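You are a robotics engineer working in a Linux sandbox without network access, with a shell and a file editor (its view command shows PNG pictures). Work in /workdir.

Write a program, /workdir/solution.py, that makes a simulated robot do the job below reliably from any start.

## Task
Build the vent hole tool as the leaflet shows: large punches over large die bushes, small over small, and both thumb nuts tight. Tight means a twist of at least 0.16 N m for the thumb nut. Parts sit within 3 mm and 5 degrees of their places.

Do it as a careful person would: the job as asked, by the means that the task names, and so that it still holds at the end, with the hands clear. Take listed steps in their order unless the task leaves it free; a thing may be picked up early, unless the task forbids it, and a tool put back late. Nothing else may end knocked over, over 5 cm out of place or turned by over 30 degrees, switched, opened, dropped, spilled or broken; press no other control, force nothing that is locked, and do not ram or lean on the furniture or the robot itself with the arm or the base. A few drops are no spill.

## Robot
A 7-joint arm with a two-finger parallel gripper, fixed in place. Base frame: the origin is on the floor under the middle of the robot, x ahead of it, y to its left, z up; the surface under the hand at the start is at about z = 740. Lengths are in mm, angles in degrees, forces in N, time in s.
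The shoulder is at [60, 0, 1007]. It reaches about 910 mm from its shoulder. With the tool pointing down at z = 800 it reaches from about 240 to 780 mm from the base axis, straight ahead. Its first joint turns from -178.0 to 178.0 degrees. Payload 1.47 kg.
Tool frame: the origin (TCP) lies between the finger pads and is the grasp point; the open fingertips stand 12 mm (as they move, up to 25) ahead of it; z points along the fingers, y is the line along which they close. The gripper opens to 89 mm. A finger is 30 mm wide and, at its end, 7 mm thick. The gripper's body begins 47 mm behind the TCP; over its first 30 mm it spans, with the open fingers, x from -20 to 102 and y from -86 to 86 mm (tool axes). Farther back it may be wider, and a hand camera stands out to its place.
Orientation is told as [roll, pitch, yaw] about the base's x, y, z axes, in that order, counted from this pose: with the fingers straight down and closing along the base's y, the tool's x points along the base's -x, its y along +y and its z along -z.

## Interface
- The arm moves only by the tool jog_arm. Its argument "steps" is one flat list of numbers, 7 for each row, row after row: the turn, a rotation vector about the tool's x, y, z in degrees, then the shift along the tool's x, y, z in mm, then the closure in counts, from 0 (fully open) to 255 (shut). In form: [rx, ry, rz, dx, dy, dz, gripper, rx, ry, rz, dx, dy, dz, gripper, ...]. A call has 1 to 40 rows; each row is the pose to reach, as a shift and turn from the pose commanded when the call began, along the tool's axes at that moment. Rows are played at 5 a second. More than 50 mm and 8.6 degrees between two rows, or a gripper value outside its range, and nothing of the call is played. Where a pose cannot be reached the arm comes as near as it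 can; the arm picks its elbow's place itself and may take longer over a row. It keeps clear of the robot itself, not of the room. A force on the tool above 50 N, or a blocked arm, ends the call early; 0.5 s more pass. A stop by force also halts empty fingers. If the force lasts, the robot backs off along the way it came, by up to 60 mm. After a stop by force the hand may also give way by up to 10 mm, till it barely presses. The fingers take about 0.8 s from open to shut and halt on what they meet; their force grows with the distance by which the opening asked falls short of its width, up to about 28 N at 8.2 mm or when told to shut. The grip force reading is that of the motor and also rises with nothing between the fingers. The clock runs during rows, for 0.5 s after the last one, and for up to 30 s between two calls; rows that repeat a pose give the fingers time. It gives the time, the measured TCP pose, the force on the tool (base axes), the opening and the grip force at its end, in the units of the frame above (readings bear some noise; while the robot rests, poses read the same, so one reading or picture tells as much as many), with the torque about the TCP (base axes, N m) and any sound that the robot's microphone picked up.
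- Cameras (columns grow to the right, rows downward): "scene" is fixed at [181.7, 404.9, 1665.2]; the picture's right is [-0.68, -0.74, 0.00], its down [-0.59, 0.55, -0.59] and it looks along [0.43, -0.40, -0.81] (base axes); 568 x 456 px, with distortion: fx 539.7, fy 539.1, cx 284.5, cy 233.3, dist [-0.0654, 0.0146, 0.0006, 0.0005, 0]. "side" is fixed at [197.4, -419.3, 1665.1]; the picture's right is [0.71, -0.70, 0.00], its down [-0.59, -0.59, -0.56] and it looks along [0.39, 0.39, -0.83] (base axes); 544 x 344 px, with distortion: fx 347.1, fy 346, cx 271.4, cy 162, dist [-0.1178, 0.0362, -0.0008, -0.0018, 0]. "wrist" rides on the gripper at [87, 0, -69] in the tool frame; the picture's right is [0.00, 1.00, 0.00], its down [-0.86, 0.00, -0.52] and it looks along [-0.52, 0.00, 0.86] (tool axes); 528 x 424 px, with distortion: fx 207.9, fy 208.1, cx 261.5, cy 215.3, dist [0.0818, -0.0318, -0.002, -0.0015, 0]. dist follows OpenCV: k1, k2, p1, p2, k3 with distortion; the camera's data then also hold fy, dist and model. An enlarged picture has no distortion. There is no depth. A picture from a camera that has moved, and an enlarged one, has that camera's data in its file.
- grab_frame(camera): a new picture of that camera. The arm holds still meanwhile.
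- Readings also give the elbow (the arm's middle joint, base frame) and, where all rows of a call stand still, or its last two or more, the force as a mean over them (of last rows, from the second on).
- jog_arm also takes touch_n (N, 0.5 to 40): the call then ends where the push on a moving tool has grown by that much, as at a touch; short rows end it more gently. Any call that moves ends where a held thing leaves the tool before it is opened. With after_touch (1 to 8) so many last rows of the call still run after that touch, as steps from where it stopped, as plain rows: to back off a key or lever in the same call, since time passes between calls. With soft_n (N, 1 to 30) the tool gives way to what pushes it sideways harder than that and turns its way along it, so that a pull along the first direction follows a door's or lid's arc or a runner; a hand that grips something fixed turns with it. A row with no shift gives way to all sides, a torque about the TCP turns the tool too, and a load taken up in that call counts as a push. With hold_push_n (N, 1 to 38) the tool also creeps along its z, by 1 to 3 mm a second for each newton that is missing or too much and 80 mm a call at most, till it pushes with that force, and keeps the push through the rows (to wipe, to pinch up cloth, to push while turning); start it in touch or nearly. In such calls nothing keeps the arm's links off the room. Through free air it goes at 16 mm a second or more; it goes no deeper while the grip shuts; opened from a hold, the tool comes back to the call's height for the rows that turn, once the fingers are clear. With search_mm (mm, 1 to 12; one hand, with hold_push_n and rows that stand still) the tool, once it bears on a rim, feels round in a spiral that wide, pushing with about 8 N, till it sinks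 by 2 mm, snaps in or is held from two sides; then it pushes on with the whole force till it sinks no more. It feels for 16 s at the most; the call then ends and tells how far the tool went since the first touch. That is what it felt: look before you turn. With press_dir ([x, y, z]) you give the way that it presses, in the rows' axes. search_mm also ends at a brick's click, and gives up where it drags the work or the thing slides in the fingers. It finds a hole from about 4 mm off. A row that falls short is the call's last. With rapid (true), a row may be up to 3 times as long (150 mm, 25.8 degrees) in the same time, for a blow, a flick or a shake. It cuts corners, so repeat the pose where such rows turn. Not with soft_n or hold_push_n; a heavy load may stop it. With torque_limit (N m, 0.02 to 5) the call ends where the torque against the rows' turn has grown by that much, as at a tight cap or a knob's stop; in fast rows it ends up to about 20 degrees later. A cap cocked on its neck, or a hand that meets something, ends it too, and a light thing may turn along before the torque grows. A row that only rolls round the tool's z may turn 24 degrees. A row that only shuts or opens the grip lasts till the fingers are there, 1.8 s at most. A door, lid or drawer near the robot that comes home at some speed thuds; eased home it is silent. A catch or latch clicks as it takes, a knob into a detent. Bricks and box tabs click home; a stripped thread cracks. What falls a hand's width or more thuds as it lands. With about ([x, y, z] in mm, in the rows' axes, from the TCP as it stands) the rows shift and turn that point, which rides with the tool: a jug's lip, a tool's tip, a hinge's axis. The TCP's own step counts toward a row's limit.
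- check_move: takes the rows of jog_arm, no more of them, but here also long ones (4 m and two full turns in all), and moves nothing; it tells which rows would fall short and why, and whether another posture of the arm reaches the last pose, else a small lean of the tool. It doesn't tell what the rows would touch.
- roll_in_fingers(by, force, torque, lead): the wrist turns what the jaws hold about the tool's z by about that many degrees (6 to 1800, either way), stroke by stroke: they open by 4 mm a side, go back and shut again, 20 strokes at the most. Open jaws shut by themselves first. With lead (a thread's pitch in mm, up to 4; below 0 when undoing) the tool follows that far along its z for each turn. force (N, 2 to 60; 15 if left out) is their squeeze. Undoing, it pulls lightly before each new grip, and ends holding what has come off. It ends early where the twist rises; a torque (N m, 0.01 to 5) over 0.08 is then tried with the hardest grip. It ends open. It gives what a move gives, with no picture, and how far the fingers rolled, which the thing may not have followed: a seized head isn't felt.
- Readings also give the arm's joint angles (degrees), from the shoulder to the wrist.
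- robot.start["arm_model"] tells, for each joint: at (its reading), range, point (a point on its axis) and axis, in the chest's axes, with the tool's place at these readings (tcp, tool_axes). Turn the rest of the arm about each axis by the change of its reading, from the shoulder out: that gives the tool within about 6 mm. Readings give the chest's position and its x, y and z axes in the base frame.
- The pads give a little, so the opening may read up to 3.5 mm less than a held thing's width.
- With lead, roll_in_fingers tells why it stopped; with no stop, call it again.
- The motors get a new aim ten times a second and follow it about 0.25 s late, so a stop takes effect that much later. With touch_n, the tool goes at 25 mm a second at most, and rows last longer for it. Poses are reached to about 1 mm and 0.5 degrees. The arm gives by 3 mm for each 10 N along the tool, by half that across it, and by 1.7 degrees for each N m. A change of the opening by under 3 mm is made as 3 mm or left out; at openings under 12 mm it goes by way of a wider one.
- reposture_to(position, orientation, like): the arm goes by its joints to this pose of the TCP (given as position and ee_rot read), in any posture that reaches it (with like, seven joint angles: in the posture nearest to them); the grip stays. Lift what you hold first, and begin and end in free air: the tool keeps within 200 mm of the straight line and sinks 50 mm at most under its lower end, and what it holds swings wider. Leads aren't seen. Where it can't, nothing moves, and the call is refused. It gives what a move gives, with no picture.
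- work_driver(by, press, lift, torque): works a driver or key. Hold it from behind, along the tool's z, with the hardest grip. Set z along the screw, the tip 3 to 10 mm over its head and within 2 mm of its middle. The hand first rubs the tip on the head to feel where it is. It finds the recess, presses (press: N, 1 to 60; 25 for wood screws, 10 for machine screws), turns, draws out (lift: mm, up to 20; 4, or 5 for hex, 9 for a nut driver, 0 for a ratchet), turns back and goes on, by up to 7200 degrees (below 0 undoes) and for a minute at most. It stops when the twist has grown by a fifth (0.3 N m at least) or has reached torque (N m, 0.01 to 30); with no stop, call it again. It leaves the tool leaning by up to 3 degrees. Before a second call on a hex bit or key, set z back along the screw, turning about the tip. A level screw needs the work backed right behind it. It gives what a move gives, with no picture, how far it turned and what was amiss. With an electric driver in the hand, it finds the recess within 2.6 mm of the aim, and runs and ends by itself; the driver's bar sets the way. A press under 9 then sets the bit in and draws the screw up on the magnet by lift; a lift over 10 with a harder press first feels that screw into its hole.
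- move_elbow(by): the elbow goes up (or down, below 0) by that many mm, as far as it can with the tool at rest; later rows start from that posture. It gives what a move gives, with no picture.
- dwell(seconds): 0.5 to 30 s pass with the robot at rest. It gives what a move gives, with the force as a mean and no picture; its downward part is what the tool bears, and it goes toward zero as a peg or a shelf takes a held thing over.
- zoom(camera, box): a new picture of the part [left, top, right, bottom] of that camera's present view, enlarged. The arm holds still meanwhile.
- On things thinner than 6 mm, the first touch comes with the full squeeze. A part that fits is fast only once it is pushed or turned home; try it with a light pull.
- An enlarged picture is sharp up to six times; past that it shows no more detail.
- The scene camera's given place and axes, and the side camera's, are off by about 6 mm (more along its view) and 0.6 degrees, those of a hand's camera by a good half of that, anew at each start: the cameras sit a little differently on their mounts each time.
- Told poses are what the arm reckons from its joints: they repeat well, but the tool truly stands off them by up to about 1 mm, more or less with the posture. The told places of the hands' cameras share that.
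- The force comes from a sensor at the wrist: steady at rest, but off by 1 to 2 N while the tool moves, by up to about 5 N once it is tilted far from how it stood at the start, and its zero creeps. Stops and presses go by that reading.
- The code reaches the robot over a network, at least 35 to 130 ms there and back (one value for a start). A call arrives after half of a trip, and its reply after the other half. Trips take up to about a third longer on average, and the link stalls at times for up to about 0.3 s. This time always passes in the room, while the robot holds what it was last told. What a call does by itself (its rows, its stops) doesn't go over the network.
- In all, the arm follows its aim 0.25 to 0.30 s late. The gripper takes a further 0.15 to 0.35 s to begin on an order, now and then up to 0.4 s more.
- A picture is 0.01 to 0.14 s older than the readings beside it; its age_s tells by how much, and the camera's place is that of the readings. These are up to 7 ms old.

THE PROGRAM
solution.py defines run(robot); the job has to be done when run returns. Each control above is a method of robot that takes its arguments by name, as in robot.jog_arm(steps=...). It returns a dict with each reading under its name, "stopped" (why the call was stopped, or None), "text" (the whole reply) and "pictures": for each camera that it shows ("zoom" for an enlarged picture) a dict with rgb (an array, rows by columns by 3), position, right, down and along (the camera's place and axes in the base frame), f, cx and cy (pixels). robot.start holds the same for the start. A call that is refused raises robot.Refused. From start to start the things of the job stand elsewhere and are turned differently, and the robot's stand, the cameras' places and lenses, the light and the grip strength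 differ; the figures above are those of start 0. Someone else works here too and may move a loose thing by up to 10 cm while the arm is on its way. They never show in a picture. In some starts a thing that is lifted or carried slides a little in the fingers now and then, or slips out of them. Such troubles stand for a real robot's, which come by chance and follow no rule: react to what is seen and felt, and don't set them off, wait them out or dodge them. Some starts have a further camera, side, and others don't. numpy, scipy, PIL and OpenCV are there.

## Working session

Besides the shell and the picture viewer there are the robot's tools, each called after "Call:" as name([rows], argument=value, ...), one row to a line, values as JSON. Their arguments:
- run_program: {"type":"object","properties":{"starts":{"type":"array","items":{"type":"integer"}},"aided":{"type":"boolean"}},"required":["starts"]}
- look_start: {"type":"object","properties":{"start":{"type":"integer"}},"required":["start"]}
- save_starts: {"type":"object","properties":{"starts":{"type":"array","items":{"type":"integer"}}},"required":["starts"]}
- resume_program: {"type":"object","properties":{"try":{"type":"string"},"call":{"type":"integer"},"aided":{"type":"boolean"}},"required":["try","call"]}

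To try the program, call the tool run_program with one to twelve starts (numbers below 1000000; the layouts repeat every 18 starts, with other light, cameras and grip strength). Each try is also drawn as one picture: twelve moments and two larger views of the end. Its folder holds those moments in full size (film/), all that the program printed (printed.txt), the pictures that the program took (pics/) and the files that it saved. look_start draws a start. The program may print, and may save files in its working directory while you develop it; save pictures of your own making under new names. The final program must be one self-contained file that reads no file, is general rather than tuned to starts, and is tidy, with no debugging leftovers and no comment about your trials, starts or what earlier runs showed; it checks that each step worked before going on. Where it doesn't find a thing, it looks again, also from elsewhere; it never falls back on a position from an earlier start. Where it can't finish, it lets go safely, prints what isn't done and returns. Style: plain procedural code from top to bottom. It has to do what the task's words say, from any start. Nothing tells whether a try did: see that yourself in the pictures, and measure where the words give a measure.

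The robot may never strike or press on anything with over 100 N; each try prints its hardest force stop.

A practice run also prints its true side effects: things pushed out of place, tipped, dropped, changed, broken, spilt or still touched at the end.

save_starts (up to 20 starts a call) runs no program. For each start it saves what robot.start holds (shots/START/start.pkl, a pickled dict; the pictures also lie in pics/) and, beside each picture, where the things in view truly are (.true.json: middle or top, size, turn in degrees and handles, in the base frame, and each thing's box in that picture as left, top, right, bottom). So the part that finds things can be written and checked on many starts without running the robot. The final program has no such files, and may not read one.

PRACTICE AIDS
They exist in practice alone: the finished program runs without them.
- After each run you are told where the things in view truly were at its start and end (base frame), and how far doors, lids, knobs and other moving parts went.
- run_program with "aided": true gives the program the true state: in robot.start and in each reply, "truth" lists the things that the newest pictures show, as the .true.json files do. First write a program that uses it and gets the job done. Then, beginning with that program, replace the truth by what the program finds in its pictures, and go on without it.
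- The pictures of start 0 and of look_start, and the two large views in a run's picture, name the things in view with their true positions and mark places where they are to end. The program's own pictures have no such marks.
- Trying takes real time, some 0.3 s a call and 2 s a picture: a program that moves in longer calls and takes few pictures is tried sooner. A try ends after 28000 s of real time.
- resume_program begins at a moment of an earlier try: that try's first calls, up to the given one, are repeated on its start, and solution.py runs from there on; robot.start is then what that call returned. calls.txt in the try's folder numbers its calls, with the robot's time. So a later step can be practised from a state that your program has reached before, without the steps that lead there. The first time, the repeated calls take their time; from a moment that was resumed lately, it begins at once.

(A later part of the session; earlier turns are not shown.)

```bash
cd /workdir; cat src/30_vision.py src/35_models.py
```

```text
# ---------------------------------------------------------------- edges in pictures

def camera_of(view, mount=None):
    """Place and axes of the camera; mount is the measured shift and turn of it on its bracket."""
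    mount = arm["mount"] if mount is None else mount
    p, axes = view["tool"]
    nominal = axes @ MOUNT_AXES
    return p + axes @ MOUNT_AT + nominal @ mount[:3], nominal @ turned_by(mount[3:])


def project(view, points, mount=None):
    eye, axes = camera_of(view, mount)
    q = (points - eye) @ axes
    return q[..., :2] / np.maximum(q[..., 2:], 1.0) * view["f"] + view["centre"]


def sample(image, uv):
    flat = np.clip(uv.reshape(-1, 2), -1e4, 1e4).astype(np.float32)
    padded = np.resize(flat, (-(-len(flat) // 256), 256, 2))
    values = cv2.remap(image, padded, None, cv2.INTER_LINEAR, borderMode=cv2.BORDER_CONSTANT)
    return values.reshape(-1, *image.shape[2:])[:len(flat)].reshape(uv.shape[:-1] + image.shape[2:])


def open_area(view):
    """1 where the picture isn't covered by the hand itself."""
    if "open" not in view:
        mask = np.zeros(view["rgb"].shape[:2], np.uint8)
        p, axes = view["tool"]
        for low, high in hand_boxes(view["gap"])[:-3]:
            corners = np.array(np.meshgrid(*zip(low - 1.5, high + 1.5))).reshape(3, -1).T
            corners[:, 2] = np.maximum(corners[:, 2], -75.0)
            hull = cv2.convexHull(np.clip(project(view, p + corners @ axes.T), -2e4, 2e4).astype(np.int32))
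            cv2.fillConvexPoly(mask, hull, 1)
        mask[:3], mask[-3:], mask[:, :3], mask[:, -3:] = 1, 1, 1, 1
        view["open"] = 1.0 - mask.astype(np.float32)
    return view["open"]


def smooth(view):
    if "smooth" not in view:
        view["smooth"] = cv2.GaussianBlur(view["rgb"].astype(np.float32), (0, 0), 0.8)
    return view["smooth"]


def hue_of(pixels):
    logs = np.log(pixels + 6.0)
    return logs - logs.mean(-1, keepdims=True)


def edge_field(image):
    """Edge strength, 0 to 1 and the same in light and shade, times (cos, sin) of twice the edge's angle."""
    gx, gy = cv2.Sobel(image, -1, 1, 0) / 8, cv2.Sobel(image, -1, 0, 1) / 8
    field = np.dstack([(gx * gx - gy * gy).sum(2), 2 * (gx * gy).sum(2)])
    field /= ((cv2.GaussianBlur(image.mean(2), (0, 0), 2.0) + 20.0) ** 2)[..., None]
    return field / (np.linalg.norm(field, axis=2, keepdims=True) + 0.06 ** 2)


def edge_match(view, uv, normal):
    """How well the picture's edges lie along model edges with these normals, and which of them are in sight."""
    if "edges" not in view:
        view["edges"] = edge_field(smooth(view))
    a, b = normal[..., 0], normal[..., 1]
    field, seen = sample(view["edges"], uv), sample(open_area(view), uv)
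    return seen * (field[..., 0] * (a * a - b * b) + field[..., 1] * 2 * a * b), seen


def project_edges(view, points, tangents):
    uv = project(view, points)
    step = project(view, points + 0.2 * tangents) - uv
    return uv, step[..., ::-1] * [-1, 1] / (np.linalg.norm(step, axis=-1, keepdims=True) + 1e-9)


def best_overlay(view, uv, normal, reach, sizes):
    """The model's edges, shifted and scaled as a whole to where they match the picture best."""
    steps = np.arange(-reach, reach + 1.0, 1.5)
    shifts = np.stack(np.meshgrid(steps, steps), -1).reshape(-1, 1, 2)
    scaled = [uv.mean(0) + size * (uv - uv.mean(0)) for size in sizes]
    scores = np.array([edge_match(view, shape[::2] + shifts, normal[::2])[0].sum(1) for shape in scaled])
    size, shift = np.unravel_index(scores.argmax(), scores.shape)
    edge = scaled[size] + shifts[shift]
    return edge, sample(open_area(view), edge)


def nearest_edges(view, uv, normal, reach):
    """For each model point: the picture's edge next to it and a weight."""
    offsets = np.arange(-np.ceil(reach) - 1, np.ceil(reach) + 1.1, 0.5)
    profile = sample(smooth(view), uv[:, None] + offsets[None, :, None] * normal[:, None])
    slope = np.linalg.norm(profile[:, 2:] - profile[:, :-2], axis=2) / (profile.mean((1, 2))[:, None] + 15.0)
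    left, middle, right, offsets = slope[:, :-2], slope[:, 1:-1], slope[:, 2:], offsets[2:-2]
    merit = np.minimum(middle, 0.2) * ((middle >= left) & (middle >= right)) * np.exp(-(offsets / reach) ** 2)
    pick = (np.arange(len(uv)), merit.argmax(1))
    left, middle, right = left[pick], middle[pick], right[pick]
    found = offsets[pick[1]] + np.clip(0.25 * (left - right) / np.minimum(left - 2 * middle + right, -1e-6), -0.5, 0.5)
    seen = np.minimum(sample(open_area(view), uv - reach * normal), sample(open_area(view), uv + reach * normal)) > 0.99
    return uv + found[:, None] * normal, np.clip((middle - 0.025) / 0.1, 0, 1) * seen * (merit[pick] > 0)


def fit_edges(views, outline, place, start, reaches, calibrate=False):
    """Adjusts the values that place a model until its outline lies on the pictures' edges.

    outline(eye) gives the model's edges as seen from a point in its own frame, place(values) gives
    its origin and axes, reaches tell how far (mm) edges are sought in each round. Beyond 5 mm the
    outline is sought as a whole.
    """
    values, n = np.array(start, float), len(start)
    for reach in reaches:
        origin, axes = place(values)
        pairs = []
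        for view in views:
            eye = camera_of(view)[0]
            points, tangents = outline((eye - origin) @ axes)
            scale = view["f"] / np.linalg.norm(eye - origin)
            uv, normal = project_edges(view, origin + points @ axes.T, tangents @ axes.T)
            if reach > 5.0:
                edge, weight = best_overlay(view, uv, normal, reach * scale, np.linspace(0.96, 1.04, 9) if calibrate else [1.0])
            else:
                edge, weight = nearest_edges(view, uv, normal, max(reach * scale, 1.5))
            keep = weight > 0
            pairs.append((view, points[keep], edge[keep], normal[keep] * (weight[keep] / scale ** 0.5)[:, None]))
        if sum(len(pair[1]) for pair in pairs) < 12:
            break

        def misfit(x):
            origin, axes = place(x[:n])
            mount = x[n:] if calibrate else None
            terms = [((project(view, origin + points @ axes.T, mount) - edge) * normal).sum(1)
                     for view, points, edge, normal in pairs]
            return np.concatenate(terms + [0.02 * (x - first)])

        first = np.r_[values, arm["mount"]] if calibrate else values
        step = least_squares(lambda change: misfit(first + change), np.zeros(len(first)), loss="cauchy",
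                             f_scale=max(0.4 * reach, 0.2), max_nfev=8).x
        values = (first + step)[:n]
        if calibrate:
            arm["mount"] = (first + step)[n:]
    return values


def support(views, outline, origin, axes):
    """The share of a placed model's outline that the pictures bear out; -1 if none shows it."""
    total, count = 0.0, 0.0
    for view in views:
        points, tangents = outline((camera_of(view)[0] - origin) @ axes)
        match, seen = edge_match(view, *project_edges(view, origin + points @ axes.T, tangents @ axes.T))
        if seen.mean() > 0.2:
            total, count = total + match.sum(), count + seen.sum()
    return total / count if count else -1.0


def views_of(views, p):
    return [view for view in views if sample(open_area(view), project(view, p[None]))[0] > 0.5]


# ---------------------------------------------------------------- searching a level plane

def flattened(views, z, corner, shape, cell):
    """Each picture laid on the plane at height z, rows along x and columns along y: (window, pixels, valid)."""
    for view in views:
        eye, axes = camera_of(view)
        lens = np.array([[view["f"], 0, view["centre"][0]], [0, view["f"], view["centre"][1]], [0, 0, 1]])
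        warp = lens @ axes.T @ np.column_stack([[0, cell, 0], [cell, 0, 0], at_height(corner, z) - eye])
        flags = cv2.INTER_LINEAR | cv2.WARP_INVERSE_MAP
        seen = cv2.erode(cv2.warpPerspective(open_area(view), warp, shape[::-1], flags=flags), np.ones((5, 5)))
        seen *= warp[2, 0] * np.arange(shape[1]) + warp[2, 1] * np.arange(shape[0])[:, None] + warp[2, 2] > 20
        x, y, w, h = cv2.boundingRect((seen > 0).astype(np.uint8))
        if w and h:
            blur = 0.4 * cell * view["f"] / abs(eye[2] - z)
            source = cv2.GaussianBlur(smooth(view), (0, 0), blur) if blur > 0.7 else smooth(view)
            flat = cv2.warpPerspective(source, warp @ [[1, 0, x], [0, 1, y], [0, 0, 1]], (w, h), flags=flags)
            yield np.s_[y:y + h, x:x + w], flat, seen[y:y + h, x:x + w]


def plane_mean(views, z, region, measure):
    """The mean over the pictures of what measure makes of them on the plane at height z."""
    total, weight = None, np.zeros(region[1], np.float32)
    for window, flat, seen in flattened(views, z, *region):
        values = measure(flat) * seen[..., None]
        if total is None:
            total = np.zeros(region[1] + values.shape[2:], np.float32)
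        total[window] += values
        weight[window] += seen
    return np.zeros(region[1] + (2,), np.float32) if total is None else total / np.maximum(weight, 1.0)[..., None]


def off_table(image):
    """0 where a picture has the table's hue, in light or shade, and 1 where it has another."""
    off = np.linalg.norm(hue_of(cv2.GaussianBlur(image, (0, 0), 1.0)) - world["hue"], axis=2, keepdims=True)
    return np.clip((off - 0.012) / 0.025, 0.0, 1.0)


def plane_match(field, points, tangents, cell):
    """The match of a flat outline with a plane's edge field, for every place of the outline's origin."""
    half = int(np.abs(points[:, :2]).max() / cell) + 3
    kernel = np.zeros((2 * half + 1, 2 * half + 1, 2), np.float32)
    a, b = tangents[:, 1], tangents[:, 0]
    low = np.floor(points[:, :2] / cell).astype(int)
    part = points[:, :2] / cell - low
    for i, j in ((0, 0), (0, 1), (1, 0), (1, 1)):
        share = np.abs(1 - i - part[:, 0]) * np.abs(1 - j - part[:, 1]) / len(points)
        np.add.at(kernel, (low[:, 0] + half + i, low[:, 1] + half + j), np.c_[b * b - a * a, -2 * a * b] * share[:, None])
    return sum(cv2.filter2D(field[..., k], -1, kernel[..., k], borderType=cv2.BORDER_CONSTANT) for k in (0, 1))


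def peaks(score, count, apart):
    score, found = score.copy(), []
    for _ in range(count):
        i, j = np.unravel_index(score.argmax(), score.shape)
        found.append((i, j, score[i, j]))
        score[max(i - apart, 0):i + apart + 1, max(j - apart, 0):j + apart + 1] = -1
    return found


# ---------------------------------------------------------------- outlines of the things

def ring(x, r, z, count=None):
    angle = np.linspace(0, 2 * np.pi, count or int(16 + 3 * r), endpoint=False)
    c, s = np.cos(angle), np.sin(angle)
    return np.c_[x + r * c, r * s, np.full(len(c), z)], np.c_[-s, c, 0 * c]


def segment(a, b, spacing=2.0):
    a, b = np.array(a, float), np.array(b, float)
    length = np.linalg.norm(b - a)
    count = max(int(length / spacing), 2)
    return a + np.outer((np.arange(count) + 0.5) / count, b - a), np.tile((b - a) / length, (count, 1))


def flanks(x, r, low, high, eye, spacing=2.0):
    """The two contour lines of an upright cylinder."""
    toward = np.arctan2(eye[1], eye[0] - x)
    spread = np.arccos(min(r / max(np.hypot(eye[0] - x, eye[1]), 1e-6), 1.0))
    feet = [(x + r * np.cos(a), r * np.sin(a)) for a in (toward - spread, toward + spread)]
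    return [segment((*foot, low), (*foot, high), spacing) for foot in feet]


def joined(pieces):
    return np.vstack([p for p, _ in pieces]), np.vstack([t for _, t in pieces])


def cylinder_outline(r, low, high, chamfers, eye, bore, inner_edges):
    """What shows of a chamfered cylinder: its contour and, with inner_edges, the near rim of the end in view."""
    sight = eye - [0, 0, (low + high) / 2]
    side_on = np.hypot(*sight[:2]) / np.linalg.norm(sight)
    pieces = []
    if side_on * (high - low) > 2.5 and np.hypot(*sight[:2]) > 2 * r:
        pieces += flanks(0.0, r, low + chamfers[0], high - chamfers[1], eye, 1.5 / side_on)
    for z, outward, chamfer in ((low, -1.0, chamfers[0]), (high, 1.0, chamfers[1])):
        points, tangents = ring(0.0, r, z - outward * chamfer)
        near = ((eye - points)[:, :2] * points[:, :2]).sum(1) / r > 0.12 * np.linalg.norm(sight)
        if outward * (eye[2] - z) <= 0:
            pieces.append((points[near], tangents[near]))
            continue
        shown = ~near | (inner_edges and chamfer != 0.5 and side_on < 0.95)
        pieces.append((points[shown], tangents[shown]))
        if inner_edges and chamfer and side_on < 0.95:
            pieces.append((ring(0.0, r - chamfer, z, len(points))[0][near], tangents[near]))
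        if bore and side_on < 0.95:
            pieces.append(ring(0.0, bore, z, 48))
    points, tangents = joined(pieces)
    across_sight = np.abs(tangents @ sight) < 0.88 * np.linalg.norm(sight)
    return points[across_sight | (tangents[:, 2] != 0)], tangents[across_sight | (tangents[:, 2] != 0)]


def round_outline(kind, eye):
    shape = ROUND[kind]
    r, h, chamfer = shape["r"], shape["h"], shape["chamfer"]
    if "shank" not in shape:
        return cylinder_outline(r, 0.0, h, (chamfer, chamfer), eye, shape["bore"], True)
    neck = h - shape["head"]
    points, tangents = cylinder_outline(shape["shank"], 0.0, neck, (shape["point"], 0.0), eye, shape["bore"], shape["bore"] > 0)
    shown = points[:, 2] < neck
    if eye[2] > neck:
        crossing = points + (eye - points) * ((neck - points[:, 2]) / (eye[2] - points[:, 2]))[:, None]
        shown &= np.hypot(crossing[:, 0], crossing[:, 1]) > r + 0.5
    return joined([(points[shown], tangents[shown]),
                   cylinder_outline(r, neck, h, (0.3, chamfer), eye, shape["bore"] * (eye[2] > neck), shape["bore"] > 0)])


@lru_cache(maxsize=None)
def oblong_face(kind, top=True):
    """The edges of an oblong thing's top or underside; the guide's counterbores are in its top only."""
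    shape = OBLONG[kind]
    x, y, z = shape["l"] / 2, shape["w"] / 2, shape["h"] * top
    corners = [(-x, -y, z), (x, -y, z), (x, y, z), (-x, y, z)]
    sides = [segment(corners[k - 1], corners[k], 4.0 if k % 2 else 1.5) for k in range(4)]
    return joined(sides + [ring(at, r, z - depth * top) for at, r, depth in shape["holes"] if top or (at, r, depth) not in POCKETS])


def base_outline(eye):
    pieces = [oblong_face("base")]
    for x in (-POST, POST):
        pieces += flanks(x, 5.95, 40.0, POST_SHOULDER - 2, eye, 3.0) + [ring(x, 3.0, POST_TIP)]
        pieces += flanks(x, 3.95, POST_SHOULDER + 3, POST_TIP - 2, eye)
    return joined(pieces)


@lru_cache(maxsize=None)
def leaflet_outline():
    """The sheet's lower edge and sides, and the upright lines that frame its lowest drawings."""
    def on_sheet(x, s):
        return x, -s * np.sin(LEAFLET_LEAN), 2.0 + s * np.cos(LEAFLET_LEAN)
    half = LEAFLET_WIDTH / 2
    return joined([segment(on_sheet(-half, 0), on_sheet(half, 0), 8.0)]
                  + [segment(on_sheet(x, 3), on_sheet(x, 90), 3.0) for x in (-half, half)])


def outline_of(kind):
    if kind in ROUND:
        return lambda eye: round_outline(kind, eye)
    if kind == "base":
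        return base_outline
    return lambda eye: leaflet_outline() if kind == "leaflet" else oblong_face(kind, bool(eye[2] > 0))


def yawed(yaw):
    return np.column_stack([heading(yaw), heading(yaw + 90), UP])


def neck_of(kind):
    """The height at which a part's widest piece begins."""
    return SHAPES[kind]["h"] - SHAPES[kind].get("head", SHAPES[kind]["h"])


def lying_pitch(kind):
    """How far from upright a part is when it lies on its side; a punch rests on its head and its point."""
    if kind.endswith("punch"):
        return np.degrees(np.arctan2(neck_of(kind), ROUND[kind]["r"] - ROUND[kind]["shank"]))
    return 90.0


def middle_height(kind, pitch):
    """How far the middle of a part is above its lowest point."""
    shape = SHAPES[kind]
    r, h = shape["r"] if kind in ROUND else shape["l"] / 2, shape["h"]
    rims = ((0.0, shape.get("shank", r)), (neck_of(kind), r), (h, r))
    return max(size * abs(np.sin(np.radians(pitch))) + (h / 2 - at) * np.cos(np.radians(pitch)) for at, size in rims)


def new_thing(kind, x, y, yaw=0.0, pitch=0.0, z=TABLE, roll=0.0):
    """A thing whose middle is over (x, y) and whose lowest point is at z. Its top leans toward yaw by pitch."""
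    return {"kind": kind, "x": float(x), "y": float(y), "z": z, "yaw": float(yaw), "pitch": float(pitch), "roll": roll,
            "support": 0.0, "kinds": {}}


def part_about(kind, middle, axes):
    """The part with this middle and these axes. Close to a natural rest, it is taken to be in it."""
    if axes[2, 2] < 0 and not neck_of(kind) and kind != "punch guide":
        axes = axes * [1.0, -1.0, -1.0]
    across = axes[:, 1] if kind in BARS else np.cross(UP, axes[:, 2])
    yaw, roll = np.degrees([np.arctan2(-across[0], across[1]), np.arcsin(across[2]) * np.sign(axes[2, 2])])
    pitch = np.degrees(np.arctan2(axes[:, 2] @ heading(yaw), axes[2, 2]))
    rests = [rest for rest in (0.0, lying_pitch(kind), 180.0)
             if np.hypot(wrap(pitch - rest), 0.3 * roll) < (1.5 if kind in BARS else 7.0)]
    pitch, roll = (rests[0], 0.0) if rests else (pitch, roll)
    z = middle[2] - middle_height(kind, pitch)
    return new_thing(kind, *middle[:2], yaw, pitch, TABLE if rests and abs(z - TABLE) < 2.5 else z, roll)


def pose_of(thing):
    """Origin (middle of the foot) and axes of a thing."""
    if thing["pitch"] == 0.0:
        return spot(thing), yawed(thing["yaw"])
    axes = yawed(thing["yaw"]) @ turned_by([0.0, thing["pitch"], 0.0]) @ turned_by([thing["roll"], 0.0, 0.0])
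    return middle_of(thing) - SHAPES[thing["kind"]]["h"] / 2 * axes[:, 2], axes


def spot(thing):
    return np.array([thing["x"], thing["y"], thing["z"]])


def middle_of(thing):
    return spot(thing) + middle_height(thing["kind"], thing["pitch"]) * UP


def height_of(thing):
    return middle_height(thing["kind"], thing["pitch"]) + middle_height(thing["kind"], 180.0 - thing["pitch"])


def width_of(kind):
    return 2 * ROUND[kind]["r"] if kind in ROUND else OBLONG[kind]["w"]


def top_of(thing):
    return spot(thing) + height_of(thing) * UP


def is_lying(thing):
    return 0.0 < thing["pitch"] < 180.0


def stands_on_end(thing):
    return thing["kind"] in BARS and thing["pitch"] == 90.0


def is_stray(thing):
    """Whether a loose part rests on or against something else, not plainly on the table."""
    return thing["z"] != TABLE


def sizes_of(thing):
    """The kinds that a thing may be, the widest first: pictures don't tell the size of a lying steel part for sure."""
    kind = thing["kind"]
    if is_lying(thing) and not is_stray(thing) and kind.endswith(("bush", "punch")):
        return [kind.replace("small", "large"), kind.replace("large", "small")]
    return [kind]


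def outline_in_place(thing):
    """The outline of a thing, less what the work hides of it."""
    whole, (origin, axes) = outline_of(thing["kind"]), pose_of(thing)
    others = [other for other in world["fixed"] + world["built"] if distance_from([other], spot(thing)) < 100.0
              and (other["kind"] != thing["kind"] or np.linalg.norm(spot(other) - spot(thing)) > 3.0)]

    def outline(eye):
        points, tangents = whole(eye)
        sight = (eye - points) / np.linalg.norm(eye - points, axis=1, keepdims=True)
        rays = points[:, None] + np.arange(2.0, 110.0, 3.0)[:, None] * sight[:, None]
        shown = distance_from(others, origin + rays @ axes.T).min(1) > -0.3
        return (points[shown], tangents[shown]) if shown.mean() > 0.45 else (points, tangents)

    return outline if thing["z"] > TABLE + 5.0 else whole


def refine(views, thing, reaches, calibrate=False):
    """Fits a thing's place to the pictures and notes how well they bear it out."""
    names = ["x", "y"] + ["yaw"] * (thing["kind"] not in ROUND) + ["z"] * calibrate
    values = fit_edges(views, outline_in_place(thing), lambda v: pose_of({**thing, **dict(zip(names, v))}),
                       [thing[name] for name in names], reaches, calibrate)
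    thing.update(zip(names, values))
    thing["support"] = support(views, outline_in_place(thing), *pose_of(thing))
    return thing


def refine_freely(views, thing, reaches):
    """The part with its height and its lean fitted as well, which takes pictures from several sides."""
    kind, middle, axes = thing["kind"], middle_of(thing), pose_of(thing)[1]
    gains = np.array([2.0, 0.6, 0.6] if kind in BARS else [3.0, 3.0, 0.0])

    def place(values):
        turned = axes @ turned_by(gains * values[3:])
        return middle + values[:3] - SHAPES[kind]["h"] / 2 * turned[:, 2], turned

    values = fit_edges(views, outline_in_place(thing), place, np.zeros(6), reaches)
    fitted = part_about(kind, middle + values[:3], place(values)[1])
    return dict(fitted, support=support(views, outline_in_place(fitted), *place(values)))


def ways_round(bar):
    """A bar in its place, either end first and, for the guide, either side up."""
    signs = ([1, 1, 1], [-1, -1, 1]) + ([1, -1, -1], [-1, 1, -1]) * (bar["kind"] == "punch guide")
    return [part_about(bar["kind"], middle_of(bar), pose_of(bar)[1] * sign) for sign in signs]


def poses_around(views, thing):
    """Poses that a fit may take one for the other: a round part leaning otherwise, a bar shifted by a hole or turned."""
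    kind, middle, axes = thing["kind"], middle_of(thing), pose_of(thing)[1]
    if kind in ROUND:
        return [part_about(kind, middle + shift * axes[:, 2], axes @ turned_by(22.0 * heading(angle)))
                for shift in (-3.0, 0.0, 3.0) for angle in (0.0, 90.0, 180.0, 270.0)]
    shifts = np.outer(np.arange(-70.0, 71.0, 2.0), axes[:, 0])
    return [part_about(kind, middle + max(shifts, key=lambda shift: support(views, outline_of(kind), origin + shift, turned)), turned)
            for origin, turned in map(pose_of, ways_round(thing))]


def settle(views, thing):
    """The best of the free fits that begin at a thing's pose and at poses around it."""
    best = refine_freely(views, refine_freely(views, thing, (6.0, 2.0)), (1.5, 0.8, 0.5))
    for _ in range(2):
        fits = [refine_freely(views, refine_freely(views, guess, (3.0, 2.0)), (1.5, 0.8, 0.5)) for guess in poses_around(views, best)]
        best = max([best] + fits, key=lambda fit: fit["support"])
    return best


def solids_of(thing):
    """A thing as boxes and cylinders: (origin, axes, half sizes, is a cylinder about its z)."""
    origin, axes = pose_of(thing)
    kind = thing["kind"]

    def solid(centre, half, is_round=False, turn=np.eye(3)):
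        return origin + axes @ np.array(centre, float), axes @ turn, np.array(half, float), is_round

    if kind in ROUND:
        shape = ROUND[kind]
        return [solid((0, 0, shape["h"] / 2), (shape["r"], shape["r"], shape["h"] / 2), True)]
    if kind == "leaflet":
        back, high = LEAFLET_SLANT * np.sin(LEAFLET_LEAN), LEAFLET_SLANT * np.cos(LEAFLET_LEAN)
        half = (LEAFLET_WIDTH / 2 + 3, 5, LEAFLET_SLANT / 2 + 3)
        return [solid((0, -back / 2, high / 2), half, turn=Rotation.from_rotvec([LEAFLET_LEAN, 0, 0]).as_matrix()),
                solid((0, -back, high / 4), (LEAFLET_WIDTH / 2 + 3, back / 2, high / 4))]
    shape = OBLONG[kind]
    solids = [solid((0, 0, shape["h"] / 2), (shape["l"] / 2, shape["w"] / 2, shape["h"] / 2))]
    if kind == "base":
        solids.append(solid((0, 0, 4.5), (123, 12, 4.5)))
        solids += [solid((x, 0, POST_TIP / 2), (6, 6, POST_TIP / 2), True) for x in (-POST, POST)]
    return solids


def distance_to(solid, points):
    """Signed distance of points from a solid."""
    origin, axes, half, is_round = solid
    q = np.abs((points - origin) @ axes)
    if is_round:
        excess = np.stack([np.hypot(q[..., 0], q[..., 1]) - half[0], q[..., 2] - half[2]], -1)
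    else:
        excess = q - half
    return np.linalg.norm(np.maximum(excess, 0), axis=-1) + np.minimum(excess.max(-1), 0)


def distance_from(things, points):
    gaps = [distance_to(solid, points) for thing in things for solid in solids_of(thing)]
    return np.min(gaps, axis=0) if gaps else np.full(points.shape[:-1], 1e3)
```

```bash
cd /workdir; cat src/40_find.py src/50_world.py
```

```text
# ---------------------------------------------------------------- finding the things

def region_about(p, half, cell):
    return np.array([p[0] - half, p[1] - half]), (int(2 * half / cell),) * 2, cell


def whole_table(cell):
    return np.array([200.0, -700.0]), (int(780 / cell), int(1560 / cell)), cell


def cells_of(region, z):
    corner, shape, cell = region
    return np.dstack(np.meshgrid(*(corner[k] + cell * np.arange(shape[k]) for k in (0, 1)), z, indexing="ij"))


def colour_seen(views, points):
    """Redness and yellowness of a patch, relative to the table's colour; glare is discounted."""
    tints = []
    for view in views:
        uv = project(view, points)
        seen = sample(open_area(view), uv) > 0.99
        if seen.mean() > 0.5:
            if "table" not in view:
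                pixels = smooth(view)[::6, ::6][open_area(view)[::6, ::6] > 0]
                plain = pixels[np.ptp(pixels, axis=1) < 0.35 * pixels.max(1)]
                view["table"] = np.median(plain if len(plain) > 50 else pixels, axis=0) + 4.0
            r, g, b = (np.median(sample(smooth(view), uv[seen]), axis=0) + 4.0) / view["table"]
            tints.append((np.log(r / g), np.log(g / b)))
    return max(tints, key=lambda tint: np.hypot(*tint)) if tints else None


def table_hue(views, base):
    points = spot(base) + ring(0.0, 170.0, 0.0)[0]
    pixels = [sample(smooth(view), uv)[sample(open_area(view), uv) > 0.99] for view in views for uv in [project(view, points)]]
    return np.median(hue_of(np.vstack(pixels)), axis=0)


def colour_of(views, thing):
    origin, axes = pose_of(thing)
    if thing["kind"] not in ROUND:
        z = OBLONG[thing["kind"]]["h"] * (axes[2, 2] > 0)
        points = segment((-70, 13, z), (70, 13, z), 5.0)[0]
    elif 30.0 < thing["pitch"] < 150.0:
        shape = ROUND[thing["kind"]]
        points = np.vstack([segment((-0.8 * shape["r"], side * shape["r"], neck_of(thing["kind"]) + 1),
                                    (-0.8 * shape["r"], side * shape["r"], shape["h"] - 1), 1.0)[0] for side in (-0.5, 0.0, 0.5)])
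    else:
        shape = ROUND[thing["kind"]]
        points = ring(0.0, (shape["r"] + shape["bore"]) / 2, shape["h"])[0]
    tint = colour_seen(views, origin + points @ axes.T)
    thing["tint"] = tint  #DBG
    if tint is None:
        return None
    redness, yellowness = tint
    if yellowness < -0.2 and redness < -0.15:
        return "blue"
    if redness > 0.3 and redness > 1.3 * yellowness:
        return "red"
    return "yellow" if yellowness > 0.25 else "grey"


def find_oblong(views, kind, region, others=()):
    """The best place of the base, the rack or a bar in a region, or None."""
    corner, shape, cell = region
    field = plane_mean(views, TABLE + OBLONG[kind]["h"], region, edge_field)
    points, tangents = oblong_face(kind)
    guesses = []
    for yaw in np.arange(0.0, 180.0, 3.0):
        score = plane_match(field, points @ yawed(yaw).T, tangents @ yawed(yaw).T, cell)
        guesses += [(value, *(corner + cell * np.array([i, j])), yaw) for i, j, value in peaks(score, 3, int(40 / cell))]
    found = []
    for _, x, y, yaw in sorted(guesses, reverse=True):
        p = np.array([x, y, TABLE + 5])
        if len(found) < 6 and distance_from(others, p) > 10 and all(np.hypot(x - t["x"], y - t["y"]) > 12 for t in found):
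            shown = views_of(views, p + 70 * heading(yaw)) + views_of(views, p - 70 * heading(yaw))
            shown = [view for view in views if any(view is other for other in shown)]
            found += [refine(shown, new_thing(kind, x, y, yaw + turn), (5.0, 2.5, 1.2)) for turn in (0, 180)]
    if kind == "striker bar":
        found = [thing for thing in found if colour_of(views, thing) == "blue"]
    best = max(found, key=lambda thing: thing["support"], default=None)
    dbg("oblong", kind, [(round(t["x"]), round(t["y"]), round(t["yaw"]), round(float(t["support"]), 2)) for t in found])  #DBG
    return best if best and best["support"] > (0.25 if kind == "base" else 0.4) else None


def find_leaflet(views, others):
    corner, _, cell = region = whole_table(3.0)
    field = plane_mean(views, TABLE + 2.0, region, edge_field)
    points, tangents = segment((-LEAFLET_WIDTH / 2, 0, 0), (LEAFLET_WIDTH / 2, 0, 0), 3.0)
    guesses = []
    for yaw in np.arange(30.0, 170.0, 1.0):
        score = plane_match(field, points @ yawed(yaw).T, tangents @ yawed(yaw).T, cell)
        score[:int((600 - corner[0]) / cell)] = 0
        guesses += [(value, *(corner + cell * np.array([i, j])), yaw) for i, j, value in peaks(score, 3, 3)]
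    points, tangents = leaflet_outline()
    tried = []
    for _, x, y, yaw in sorted(guesses, reverse=True)[:40]:
        origins = np.array([x, y, TABLE]) + np.outer(np.arange(-120.0, 121.0, 1.5), heading(yaw))
        placed, along = origins[:, None] + points @ yawed(yaw).T, tangents @ yawed(yaw).T
        match, seen = np.sum([edge_match(view, *project_edges(view, placed, along)) for view in views], axis=0)
        score = (match / np.maximum(seen, 1.0)).mean(1)
        tried.append((score.max(), *origins[score.argmax(), :2], yaw))
    found = [refine(views, new_thing("leaflet", x, y, yaw), (3.0, 1.5)) for _, x, y, yaw in sorted(tried, reverse=True)[:4]]
    dbg("leaflet", [(round(t["x"]), round(t["y"]), round(t["yaw"]), round(float(t["support"]), 2)) for t in found], np.array(sorted(tried, reverse=True)[:4])[:, 0])  #DBG
    found = [thing for thing in found if thing["support"] > 0.3 and distance_from(others, spot(thing)) > 20]
    return max(found, key=lambda thing: thing["support"], default=None)


def hidden_by(things, eye, p):
    return distance_from(things, p + np.outer(np.arange(4.0, 300.0, 3.0), (eye - p) / np.linalg.norm(eye - p))).min() < 0


def top_circles(kind):
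    part = ROUND[kind]
    return joined([ring(0.0, part["r"] - 0.3, 0.0, 60)] + ([ring(0.0, part["bore"], 0.0, 40)] if part["bore"] else []))


def find_standing(views, others):
    """The round parts that stand on the table clear of the other things, the surest first."""
    corner, _, cell = region = whole_table(1.0)
    fields = {h: plane_mean(views, TABLE + h, region, edge_field) for h in {part["h"] for part in ROUND.values()}}
    fitted = []
    for kind, part in ROUND.items():
        for i, j, value in peaks(plane_match(fields[part["h"]], *top_circles(kind), cell), 40, 8):
            thing = new_thing(kind, *(corner + cell * np.array([i, j])))
            if (value > 0.22 and 200 < radius(spot(thing)) < 920
                    and distance_from(others, spot(thing) + 2 * UP) > 0.7 * part.get("shank", part["r"])):
                shown = [v for v in views_of(views, top_of(thing)) if not hidden_by(others, camera_of(v)[0], top_of(thing))]
                if shown and colour_of(shown, thing) == part["colour"]:
                    fitted.append(refine(shown, thing, (1.2, 0.6)))
    found = []
    for thing in sorted(fitted, key=lambda thing: -thing["support"]):
        shown = views_of(views, top_of(thing))
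        taken = [other for other in found if np.hypot(thing["x"] - other["x"], thing["y"] - other["y"]) < 15
                 or np.mean([apart_in(view, thing, other) < 7 for view in shown] or [1]) > 0.4]
        if thing["support"] > 0.36 and not taken:
            found.append(thing)
        for other in taken or [thing]:
            other["kinds"].setdefault(thing["kind"], thing["support"])
    return found


def outline_from_above(thing, lines=()):
    """A part's edges, and any further lines on it, as they show from high above its middle."""
    origin, axes = pose_of(thing)
    points, tangents = joined([outline_of(thing["kind"])((1e4 * UP - origin) @ axes), *lines])
    tangents = (tangents @ axes.T)[:, :2]
    return origin + points @ axes.T, tangents / np.linalg.norm(tangents, axis=1, keepdims=True)


def has_room(thing, others):
    """Whether a part could be there: its bulk isn't inside another part, and its highest edge stands clear."""
    kind, (origin, axes) = thing["kind"], pose_of(thing)
    if kind in BARS:
        core = middle_of(thing) + np.outer(np.arange(-70.0, 71.0, 5.0), axes[:, 0])
        return thing["z"] > TABLE - 3.0 and np.mean(distance_from(others, core) < 2.0) < 0.25
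    rims = origin + np.vstack([ring(0.0, ROUND[kind]["r"], z)[0] for z in (neck_of(kind), ROUND[kind]["h"])]) @ axes.T
    return (thing["z"] > TABLE - 3.0 and distance_from([other for other in others if other["kind"] in ROUND], rims.mean(0)) > 2.5
            and distance_from(others, rims[rims[:, 2] > rims[:, 2].max() - 3.0]).mean() > 2.5)


def attitudes_of(kind):
    """The ways, a little apart, in which a fallen part may lean."""
    if kind in BARS:
        return [new_thing(kind, 0.0, 0.0, yaw, pitch) for pitch in (0.0, -25.0, 25.0) for yaw in np.arange(0.0, 360.0, 3.0)]
    return [new_thing(kind, 0.0, 0.0, yaw, pitch) for pitch in np.arange(0.0, 181.0 if neck_of(kind) else 91.0, 18.0)
            for yaw in np.linspace(0.0, 360.0, 1 + int(ROUND[kind]["h"] * np.sin(np.radians(pitch))), endpoint=False)]


def find_anyhow(views, kind, centre, others):
    """The likeliest places near a point of a part that may rest at any height and lean any way.

    The first picture looks straight down and gives the guesses; the others bear them out.
    """
    _, shape, cell = region = region_about(centre, 135.0, 2.0 if kind in BARS else 1.0)
    attitudes, guesses = attitudes_of(kind), []
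    patterns = [outline_from_above(attitude) for attitude in attitudes]
    for z in TABLE + (np.arange(10.0, 125.0, 14.0) if kind in BARS else np.array([10.0, 32.0, 55.0, 80.0, 105.0])):
        cells, field = cells_of(region, z), plane_mean(views[:1], z, region, edge_field)
        best, which = np.zeros(shape), np.zeros(shape, int)
        for k, pattern in enumerate(patterns):
            score = plane_match(field, *pattern, cell)
            which[score > best], best = k, np.maximum(best, score)
        possible = (z < TABLE + 20.0) | (kind in BARS) | (distance_from(others, cells - 12.0 * UP) < 20.0)
        for i, j, _ in peaks(best * possible, 4 if kind in BARS else 12, 6):
            sight = Rotation.align_vectors([camera_of(views[0])[0] - cells[i, j]], [UP])[0].as_matrix()
            axes = pose_of(attitudes[which[i, j]])[1]
            guesses.append(part_about(kind, cells[i, j], sight @ axes if kind in ROUND else axes))
    fitted = [refine_freely(views, refine_freely(views, guess, (9.0, 2.0)), (2.0, 1.2, 0.7))
              for guess in guesses if colour_of(views[:1], guess) == SHAPES[kind]["colour"]]
    if kind in BARS:
        fitted = [settle(views, bar) for bar in sorted(fitted, key=lambda bar: -bar["support"] * has_room(bar, others))[:4]]
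    found = []
    for thing in sorted(fitted, key=lambda thing: -thing["support"]):
        if thing["support"] > 0.35 and has_room(thing, others + found):
            found.append(thing)
    dbg("anyhow", len(guesses), [brief(t) for t in found[:4]])  #DBG
    world["dbg"] = sorted(fitted, key=lambda thing: -thing["support"])  #DBG
    return found


def lying_pattern(kind, yaw, cell):
    """A lying part from above: its edges, with lines along its shaded side, and a filter for the area it covers."""
    shape, neck = ROUND[kind], neck_of(kind)
    r, low, high = (shape["shank"], 0.0, neck) if kind.endswith("punch") else (shape["r"], neck, shape["h"])
    lines = [segment((-r, side * r, low + 2), (-r, side * r, high - 2), 1.5) for side in (-0.5, -0.2, 0.2, 0.5)]
    steps = cell * np.arange(-int(27 / cell), int(27 / cell) + 1)
    along, across, _ = (np.dstack(np.meshgrid(steps, steps, 0.0, indexing="ij")) @ yawed(yaw)).transpose(2, 0, 1)
    half_width = np.where(along + shape["h"] / 2 < neck, shape.get("shank", 0.0), shape["r"])
    outside = np.maximum(np.abs(across) - half_width, np.abs(along) - shape["h"] / 2)
    area, rim = np.clip(-outside, 0.0, 3.0), np.clip(2.5 - np.abs(outside - 2.5), 0.0, 1.0)
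    return (*outline_from_above(new_thing(kind, 0.0, 0.0, yaw, lying_pitch(kind)), lines),
            np.float32(area / area.sum() - rim / rim.sum()))


def find_lying(views, kind, region, others, count):
    """The likeliest places in a region of a part that lies on its side on the table."""
    _, shape, cell = region
    cells, z = cells_of(region, TABLE + 3.0), TABLE + ROUND[kind]["r"]
    field, cover = plane_mean(views, z, region, edge_field), plane_mean(views, z, region, off_table)[..., 0]
    best, best_yaw = np.zeros(shape), np.zeros(shape)
    for yaw in np.arange(0.0, 360.0 if neck_of(kind) else 180.0, 4.0 if cell < 1.0 else 12.0):
        points, tangents, area = lying_pattern(kind, yaw, cell)
        score = 0.5 * plane_match(field, points, tangents, cell) + 0.5 * cv2.filter2D(cover, -1, area)
        best_yaw[score > best], best = yaw, np.maximum(best, score)
    found = [dict(new_thing(kind, *cells[i, j, :2], best_yaw[i, j], lying_pitch(kind)), support=value)
             for i, j, value in peaks(best * (distance_from(others, cells) > 3.0), count, int(15 / cell))]
    return [thing for thing in found if thing["support"] > 0.25 and 250.0 < radius(spot(thing)) < 920.0
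            and colour_of(views, thing) == ROUND[kind]["colour"]]


def apart_in(view, thing, other):
    """How far (mm) the top of one part lies from the axis of another, as a picture shows them."""
    line = project(view, spot(other) + np.outer(np.linspace(0, height_of(other), 6), UP))
    scale = view["f"] / np.linalg.norm(camera_of(view)[0] - top_of(thing))
    return np.linalg.norm(line - project(view, top_of(thing)), axis=1).min() / scale


# ---------------------------------------------------------------- learning the table

def survey(robot):
    """Pictures of the whole table from a row of places high above it, other ones each time."""
    arm["tag"] = "survey"  #DBG
    shift = (0.0, 7.0, -7.0, 3.0, -11.0)[world["surveys"] % 5]
    world["surveys"] += 1
    angles = np.array([-40.0, -20.0, 0.0, 20.0, 40.0, 58.0]) + shift
    views = []
    for angle in angles if bearing(arm["aim"][0]) < 10 else angles[::-1]:
        travel(robot, polar(570.0 - 3.0 * abs(shift), angle, 1065.0), angle, 21.0)
        if arm["grip"] > 0:
            set_gap(robot, FULL_GAP)
        for reach, side in ((470.0, 0.0), (790.0, -120.0), (790.0, 120.0)):
            views.append(take_view(robot, polar(reach, angle, TABLE) + side * heading(angle + 90), 2.1))
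    return views


def calibrate(robot, base, far_views):
    """Measures how the camera sits on the hand from several looks at the base, and with it the base's place.

    The survey's pictures, taken far apart, tell a turn of the camera from a turn of the base.
    """
    arm["tag"] = "calib"  #DBG
    middle = top_of(base) + 20 * UP
    out = bearing(middle)
    along = out + (base["yaw"] - out) % 180.0
    views = []
    for yaw, tilt, distance in ((along - 180, 0, None), (along - 180, 27, 300), (out, 31, 340), (out, 5, 260),
                                (along, 27, 300), (along, 0, None)):
        p = pose_to_view(middle, yaw, tilt, distance) if distance else at_height(middle, 900.0)
        if reachable(p, yaw, tilt):
            travel(robot, p, yaw, tilt)
            views.append(take_view(robot, middle + (0 if distance else 25) * heading(yaw), 2.3 if distance else 1.9))
    refine(views, base, (14.0, 6.0, 2.5), calibrate=True)
    views += [view for view in far_views if any(views_of([view], top_of(base) + x * heading(along)) for x in (-50.0, 50.0))]
    refine(views, base, (6.0, 3.0, 1.5, 1.5, 0.8, 0.5), calibrate=True)
    dbg("base", brief(base), arm["mount"])  #DBG
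    base["z"] = TABLE
    return base["support"] > 0.45


def view_from_above(robot, thing, tilt_wanted=25.0, turn_wanted=0.0):
    """An enlarged picture of a thing from a quarter of a metre away."""
    target, out = top_of(thing), bearing(spot(thing))
    solids = solids_near(target, all_things())
    ways = [(tilt, turn) for tilt in np.arange(9.0, 58.0, 8.0) for turn in np.arange(-90.0, 91.0, 22.5)]
    ways.sort(key=lambda way: abs(way[0] - tilt_wanted) + 0.1 * abs(way[1] - turn_wanted))
    for tilt, turn in ways:
        p = pose_to_view(target, out + turn, tilt, 250.0)
        if reachable(p, out + turn, tilt) and clearance(hand_points(89), p, tool_axes(out + turn, tilt), solids, 20.0) >= 20.0:
            travel(robot, p, out + turn, tilt)
            break
    return take_view(robot, target, 2.0 if thing["kind"] not in ROUND else 4.5 if is_lying(thing) else 6.0)


def with_true_side(views, thing):
    """A nut or the guide, the way up that the pictures show: only its underside has a collar, only its top counterbores."""
    kind, (origin, axes) = thing["kind"], pose_of(thing)
    if kind == "thumb nut" and not thing["pitch"] and not is_stray(thing):
        collar = ring(0.0, ROUND[kind]["shank"], ROUND[kind]["h"])
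        dbg(" collar %.2f" % support(views, lambda eye: collar, origin, axes))  #DBG
        return dict(thing, pitch=180.0 * (support(views, lambda eye: collar, origin, axes) > 0.25))
    if kind == "punch guide" and world["falls"]:
        rims = joined([ring(x, r, OBLONG[kind]["h"] * (axes[2, 2] > 0)) for x, r, _ in POCKETS])
        dbg(" counterbores %.2f" % support(views, lambda eye: rims, origin, axes))  #DBG
        if (support(views, lambda eye: rims, origin, axes) > 0.15) != (axes[2, 2] > 0):
            over = part_about(kind, middle_of(thing), axes * [1.0, -1.0, -1.0])
            return dict(over, support=max(thing["support"], support(views, outline_of(kind), *pose_of(over))))
    return thing


def look_closely(robot, thing):
    """Looks at a loose part from above and fits its kind and place. False if it isn't there."""
    arm["tag"] = "look " + thing["kind"]  #DBG
    kind, views = thing["kind"], [view_from_above(robot, thing, 31.0 if is_lying(thing) else 25.0)]
    alike = [kind] if kind in BARS else [other for other in ROUND if ROUND[other]["colour"] == ROUND[kind]["colour"]]
    if is_stray(thing):
        views += [view_from_above(robot, thing, 9.0, turn) for turn in (-67.5, 67.5)]
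        rivals = [settle(views, part_about(other, middle_of(thing), pose_of(thing)[1])) for other in alike]
    elif kind in BARS:
        rivals = [refine(views, dict(thing, yaw=thing["yaw"] + turn), (8.0, 3.0, 1.5, 0.8, 0.5)) for turn in (0.0, 180.0)]
    elif is_lying(thing):
        region = region_about(spot(thing), 40.0, 0.5)
        rivals = [rival for other in alike for rival in find_lying(views, other, region, world["fixed"], 3)
                  if np.linalg.norm(spot(rival) - spot(thing)) < 20.0] or [dict(thing, support=0.0)]
    elif thing["pitch"] and kind != "thumb nut":
        rivals = [refine(views, dict(thing), (12.0, 1.5, 0.8, 0.5))]
    else:
        rivals = [refine(views, dict(thing, kind=other, pitch=0.0), (12.0, 1.5, 0.8, 0.5)) for other in alike]
    expected = {other: 0.25 + 0.1 * is_short(other) for other in alike} | thing["kinds"]
    best = with_true_side(views, max(rivals, key=lambda rival: rival["support"] + expected[rival["kind"]]))
    dbg(" look", brief(thing), "->", brief(best), [brief(t) for t in sorted(rivals, key=lambda t: -t["support"])[1:2]])  #DBG
    thing.update(best, kinds={best["kind"]: best["support"]})
    return thing["support"] > 0.48 and (not is_stray(thing) or has_room(thing, things_but(thing)))


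def is_seated(robot, seat, turns=(None, -45.0, 45.0)):
    """Looks at a seat from where the hand is and, if that leaves doubt, from farther off."""
    arm["tag"] = "seated " + seat["kind"]  #DBG
    for turn in turns:
        view = view_of_part(robot, seat["kind"], *pose_of(seat)) if turn is None else view_from_above(robot, seat, 9.0, turn)
        seen = refine([view], dict(seat), (6.0, 1.0, 0.5))
        dbg(" seated", turn, spot(seen) - spot(seat), "s%.2f" % seen["support"])  #DBG
        if seen["support"] > 0.35 and np.linalg.norm(spot(seen) - spot(seat)) < 2.0:
            return True
    return False


def is_short(kind):
    """Whether a part of this kind has yet to be found beyond doubt."""
    found = world["fixed"] + world["built"] + [thing for thing in world["loose"] if thing["support"] > SURE]
    return sum(thing["kind"] == kind for thing in found) < (2 if kind in ROUND else 1)


def note_found(thing):
    """Notes a part among the loose ones, unless it has dropped right onto a seat of its own."""
    seats = [seat for seat in world["seats"] if seat["kind"] == thing["kind"] != "thumb nut" and seat not in world["built"]
             and not thing["pitch"] and np.linalg.norm(spot(seat) - spot(thing)) < 2.2]
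    world["built" if seats else "loose"].append(seats[0] if seats else thing)


def count_near(places, thing):
    return sum(np.linalg.norm(spot(thing) - place) < 10.0 for place in places)


def seek_on_table(robot, kind, views, doubtful):
    """Looks closely at the likeliest places of a part that isn't plainly standing on the table, until it is found."""
    places = [dict(thing) for thing in doubtful if kind in thing["kinds"]] + find_lying(views, kind, whole_table(1.5), all_things(), 12)

    def promise(thing):
        far = min([np.linalg.norm((spot(thing) - place)[:2]) for place in world["falls"]] or [0.0])
        return thing["support"] + 0.1 * (not thing["pitch"]) - 0.15 * count_near(world["empty"], thing) - 0.0004 * far

    dbg("seek", kind, [brief(t)[len(t["kind"]):] for t in sorted(places, key=promise)[::-1][:4]])  #DBG
    for thing in sorted(places, key=promise)[::-1][:5]:
        if is_short(kind) and distance_from(all_things(), spot(thing) + 2 * UP) > 3.0:
            if look_closely(robot, thing):
                note_found(thing)
            else:
                world["empty"].append(spot(thing))


def places_to_search():
    """Where a missing part may be: where one fell last, on the work, or on one of the other large things."""
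    places = world["falls"][-1:]
    for thing in all_things():
        if thing["kind"] in OBLONG and all(np.linalg.norm((spot(thing) - place)[:2]) > 30.0 for place in places):
            places.append(spot(thing))
    return places


def seek_on_things(robot, kinds):
    """Looks from three sides at the larger things, for missing parts that rest on or against them."""
    for centre in places_to_search():
        if any(map(is_short, kinds)):
            arm["tag"] = "near"  #DBG
            area = new_thing("base", *centre[:2], z=TABLE + 80.0 * (kinds == BARS))
            views = [view_from_above(robot, area, tilt, turn) for tilt, turn in ((33.0, 0.0), (9.0, -67.5), (9.0, 67.5))]
            for kind in filter(is_short, kinds):
                for thing in find_anyhow(views, kind, centre, all_things())[:2]:
                    if is_short(kind) and look_closely(robot, thing):
                        note_found(thing)


def check_work(robot):
    """After a fall, sleeves may have been knocked off the work, and a bar may have dropped into place."""
    for seat in world["seats"]:
        covered = distance_from(world["built"], top_of(seat) + 3.0 * UP) < 0
        if "sleeve" in seat["kind"] and seat in world["built"] and not covered and not is_seated(robot, seat, (-45.0, 45.0)):
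            world["built"].remove(seat)
        if seat["kind"] in BARS and is_short(seat["kind"]) and is_seated(robot, seat, (-45.0, 45.0)):
            world["built"].append(seat)


def take_stock(robot, views):
    """Finds the rack, the leaflet and all loose parts in the pictures of a survey, and looks for those that it misses."""
    world["fixed"], world["loose"] = [world["base"]], []
    for kind in ("rack", *BARS):
        thing = is_short(kind) and find_oblong(views, kind, whole_table(3.0), all_things())
        world["loose" if kind in BARS else "fixed"] += [thing] if thing else []
    world["leaflet"] = world["leaflet"] or find_leaflet(views, all_things())
    world["fixed"] += [world["leaflet"]] if world["leaflet"] else []
    world["loose"] = [bar for bar in world["loose"] if bar["support"] > 0.6 or look_closely(robot, bar)]
    if world["falls"]:
        check_work(robot)
    seek_on_things(robot, BARS)
    standing = find_standing(views, all_things())
    world["loose"] += [thing for thing in standing if thing["support"] > SURE]
    doubtful = [thing for thing in standing if thing["support"] <= SURE]
    for kind in filter(is_short, ROUND):
        seek_on_table(robot, kind, views, doubtful)
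    seek_on_things(robot, ROUND)
    world["loose"] += [thing for thing in doubtful if distance_from(all_things(), spot(thing) + 2 * UP) > 8.0]
    world["known"] = True
    dbg("stock", [brief(t) for t in world["fixed"] + world["loose"]])  #DBG


def learn_table(robot):
    """Finds the base, measures the camera's mount on it and takes stock. False if the base isn't found."""
    for _ in range(3):
        views = survey(robot)
        base = find_oblong(views, "base", whole_table(3.0))
        if base:
            world["fixed"] = [thing for thing in (base, find_leaflet(views, [base])) if thing]
            if calibrate(robot, base, views):
                world["base"], world["hue"] = base, table_hue(views, base)
                take_stock(robot, views)
                return True
            arm["mount"] = np.zeros(6)
    return False


def brief(t): return "%s %.1f,%.1f,%.1f y%.1f%s s%.2f" % (t["kind"], t["x"], t["y"], t["z"], t["yaw"], " P%.0f" % t["pitch"] + (" R%.0f" % t["roll"] if t["roll"] else "") if t["pitch"] else "", t["support"])  #DBG
```

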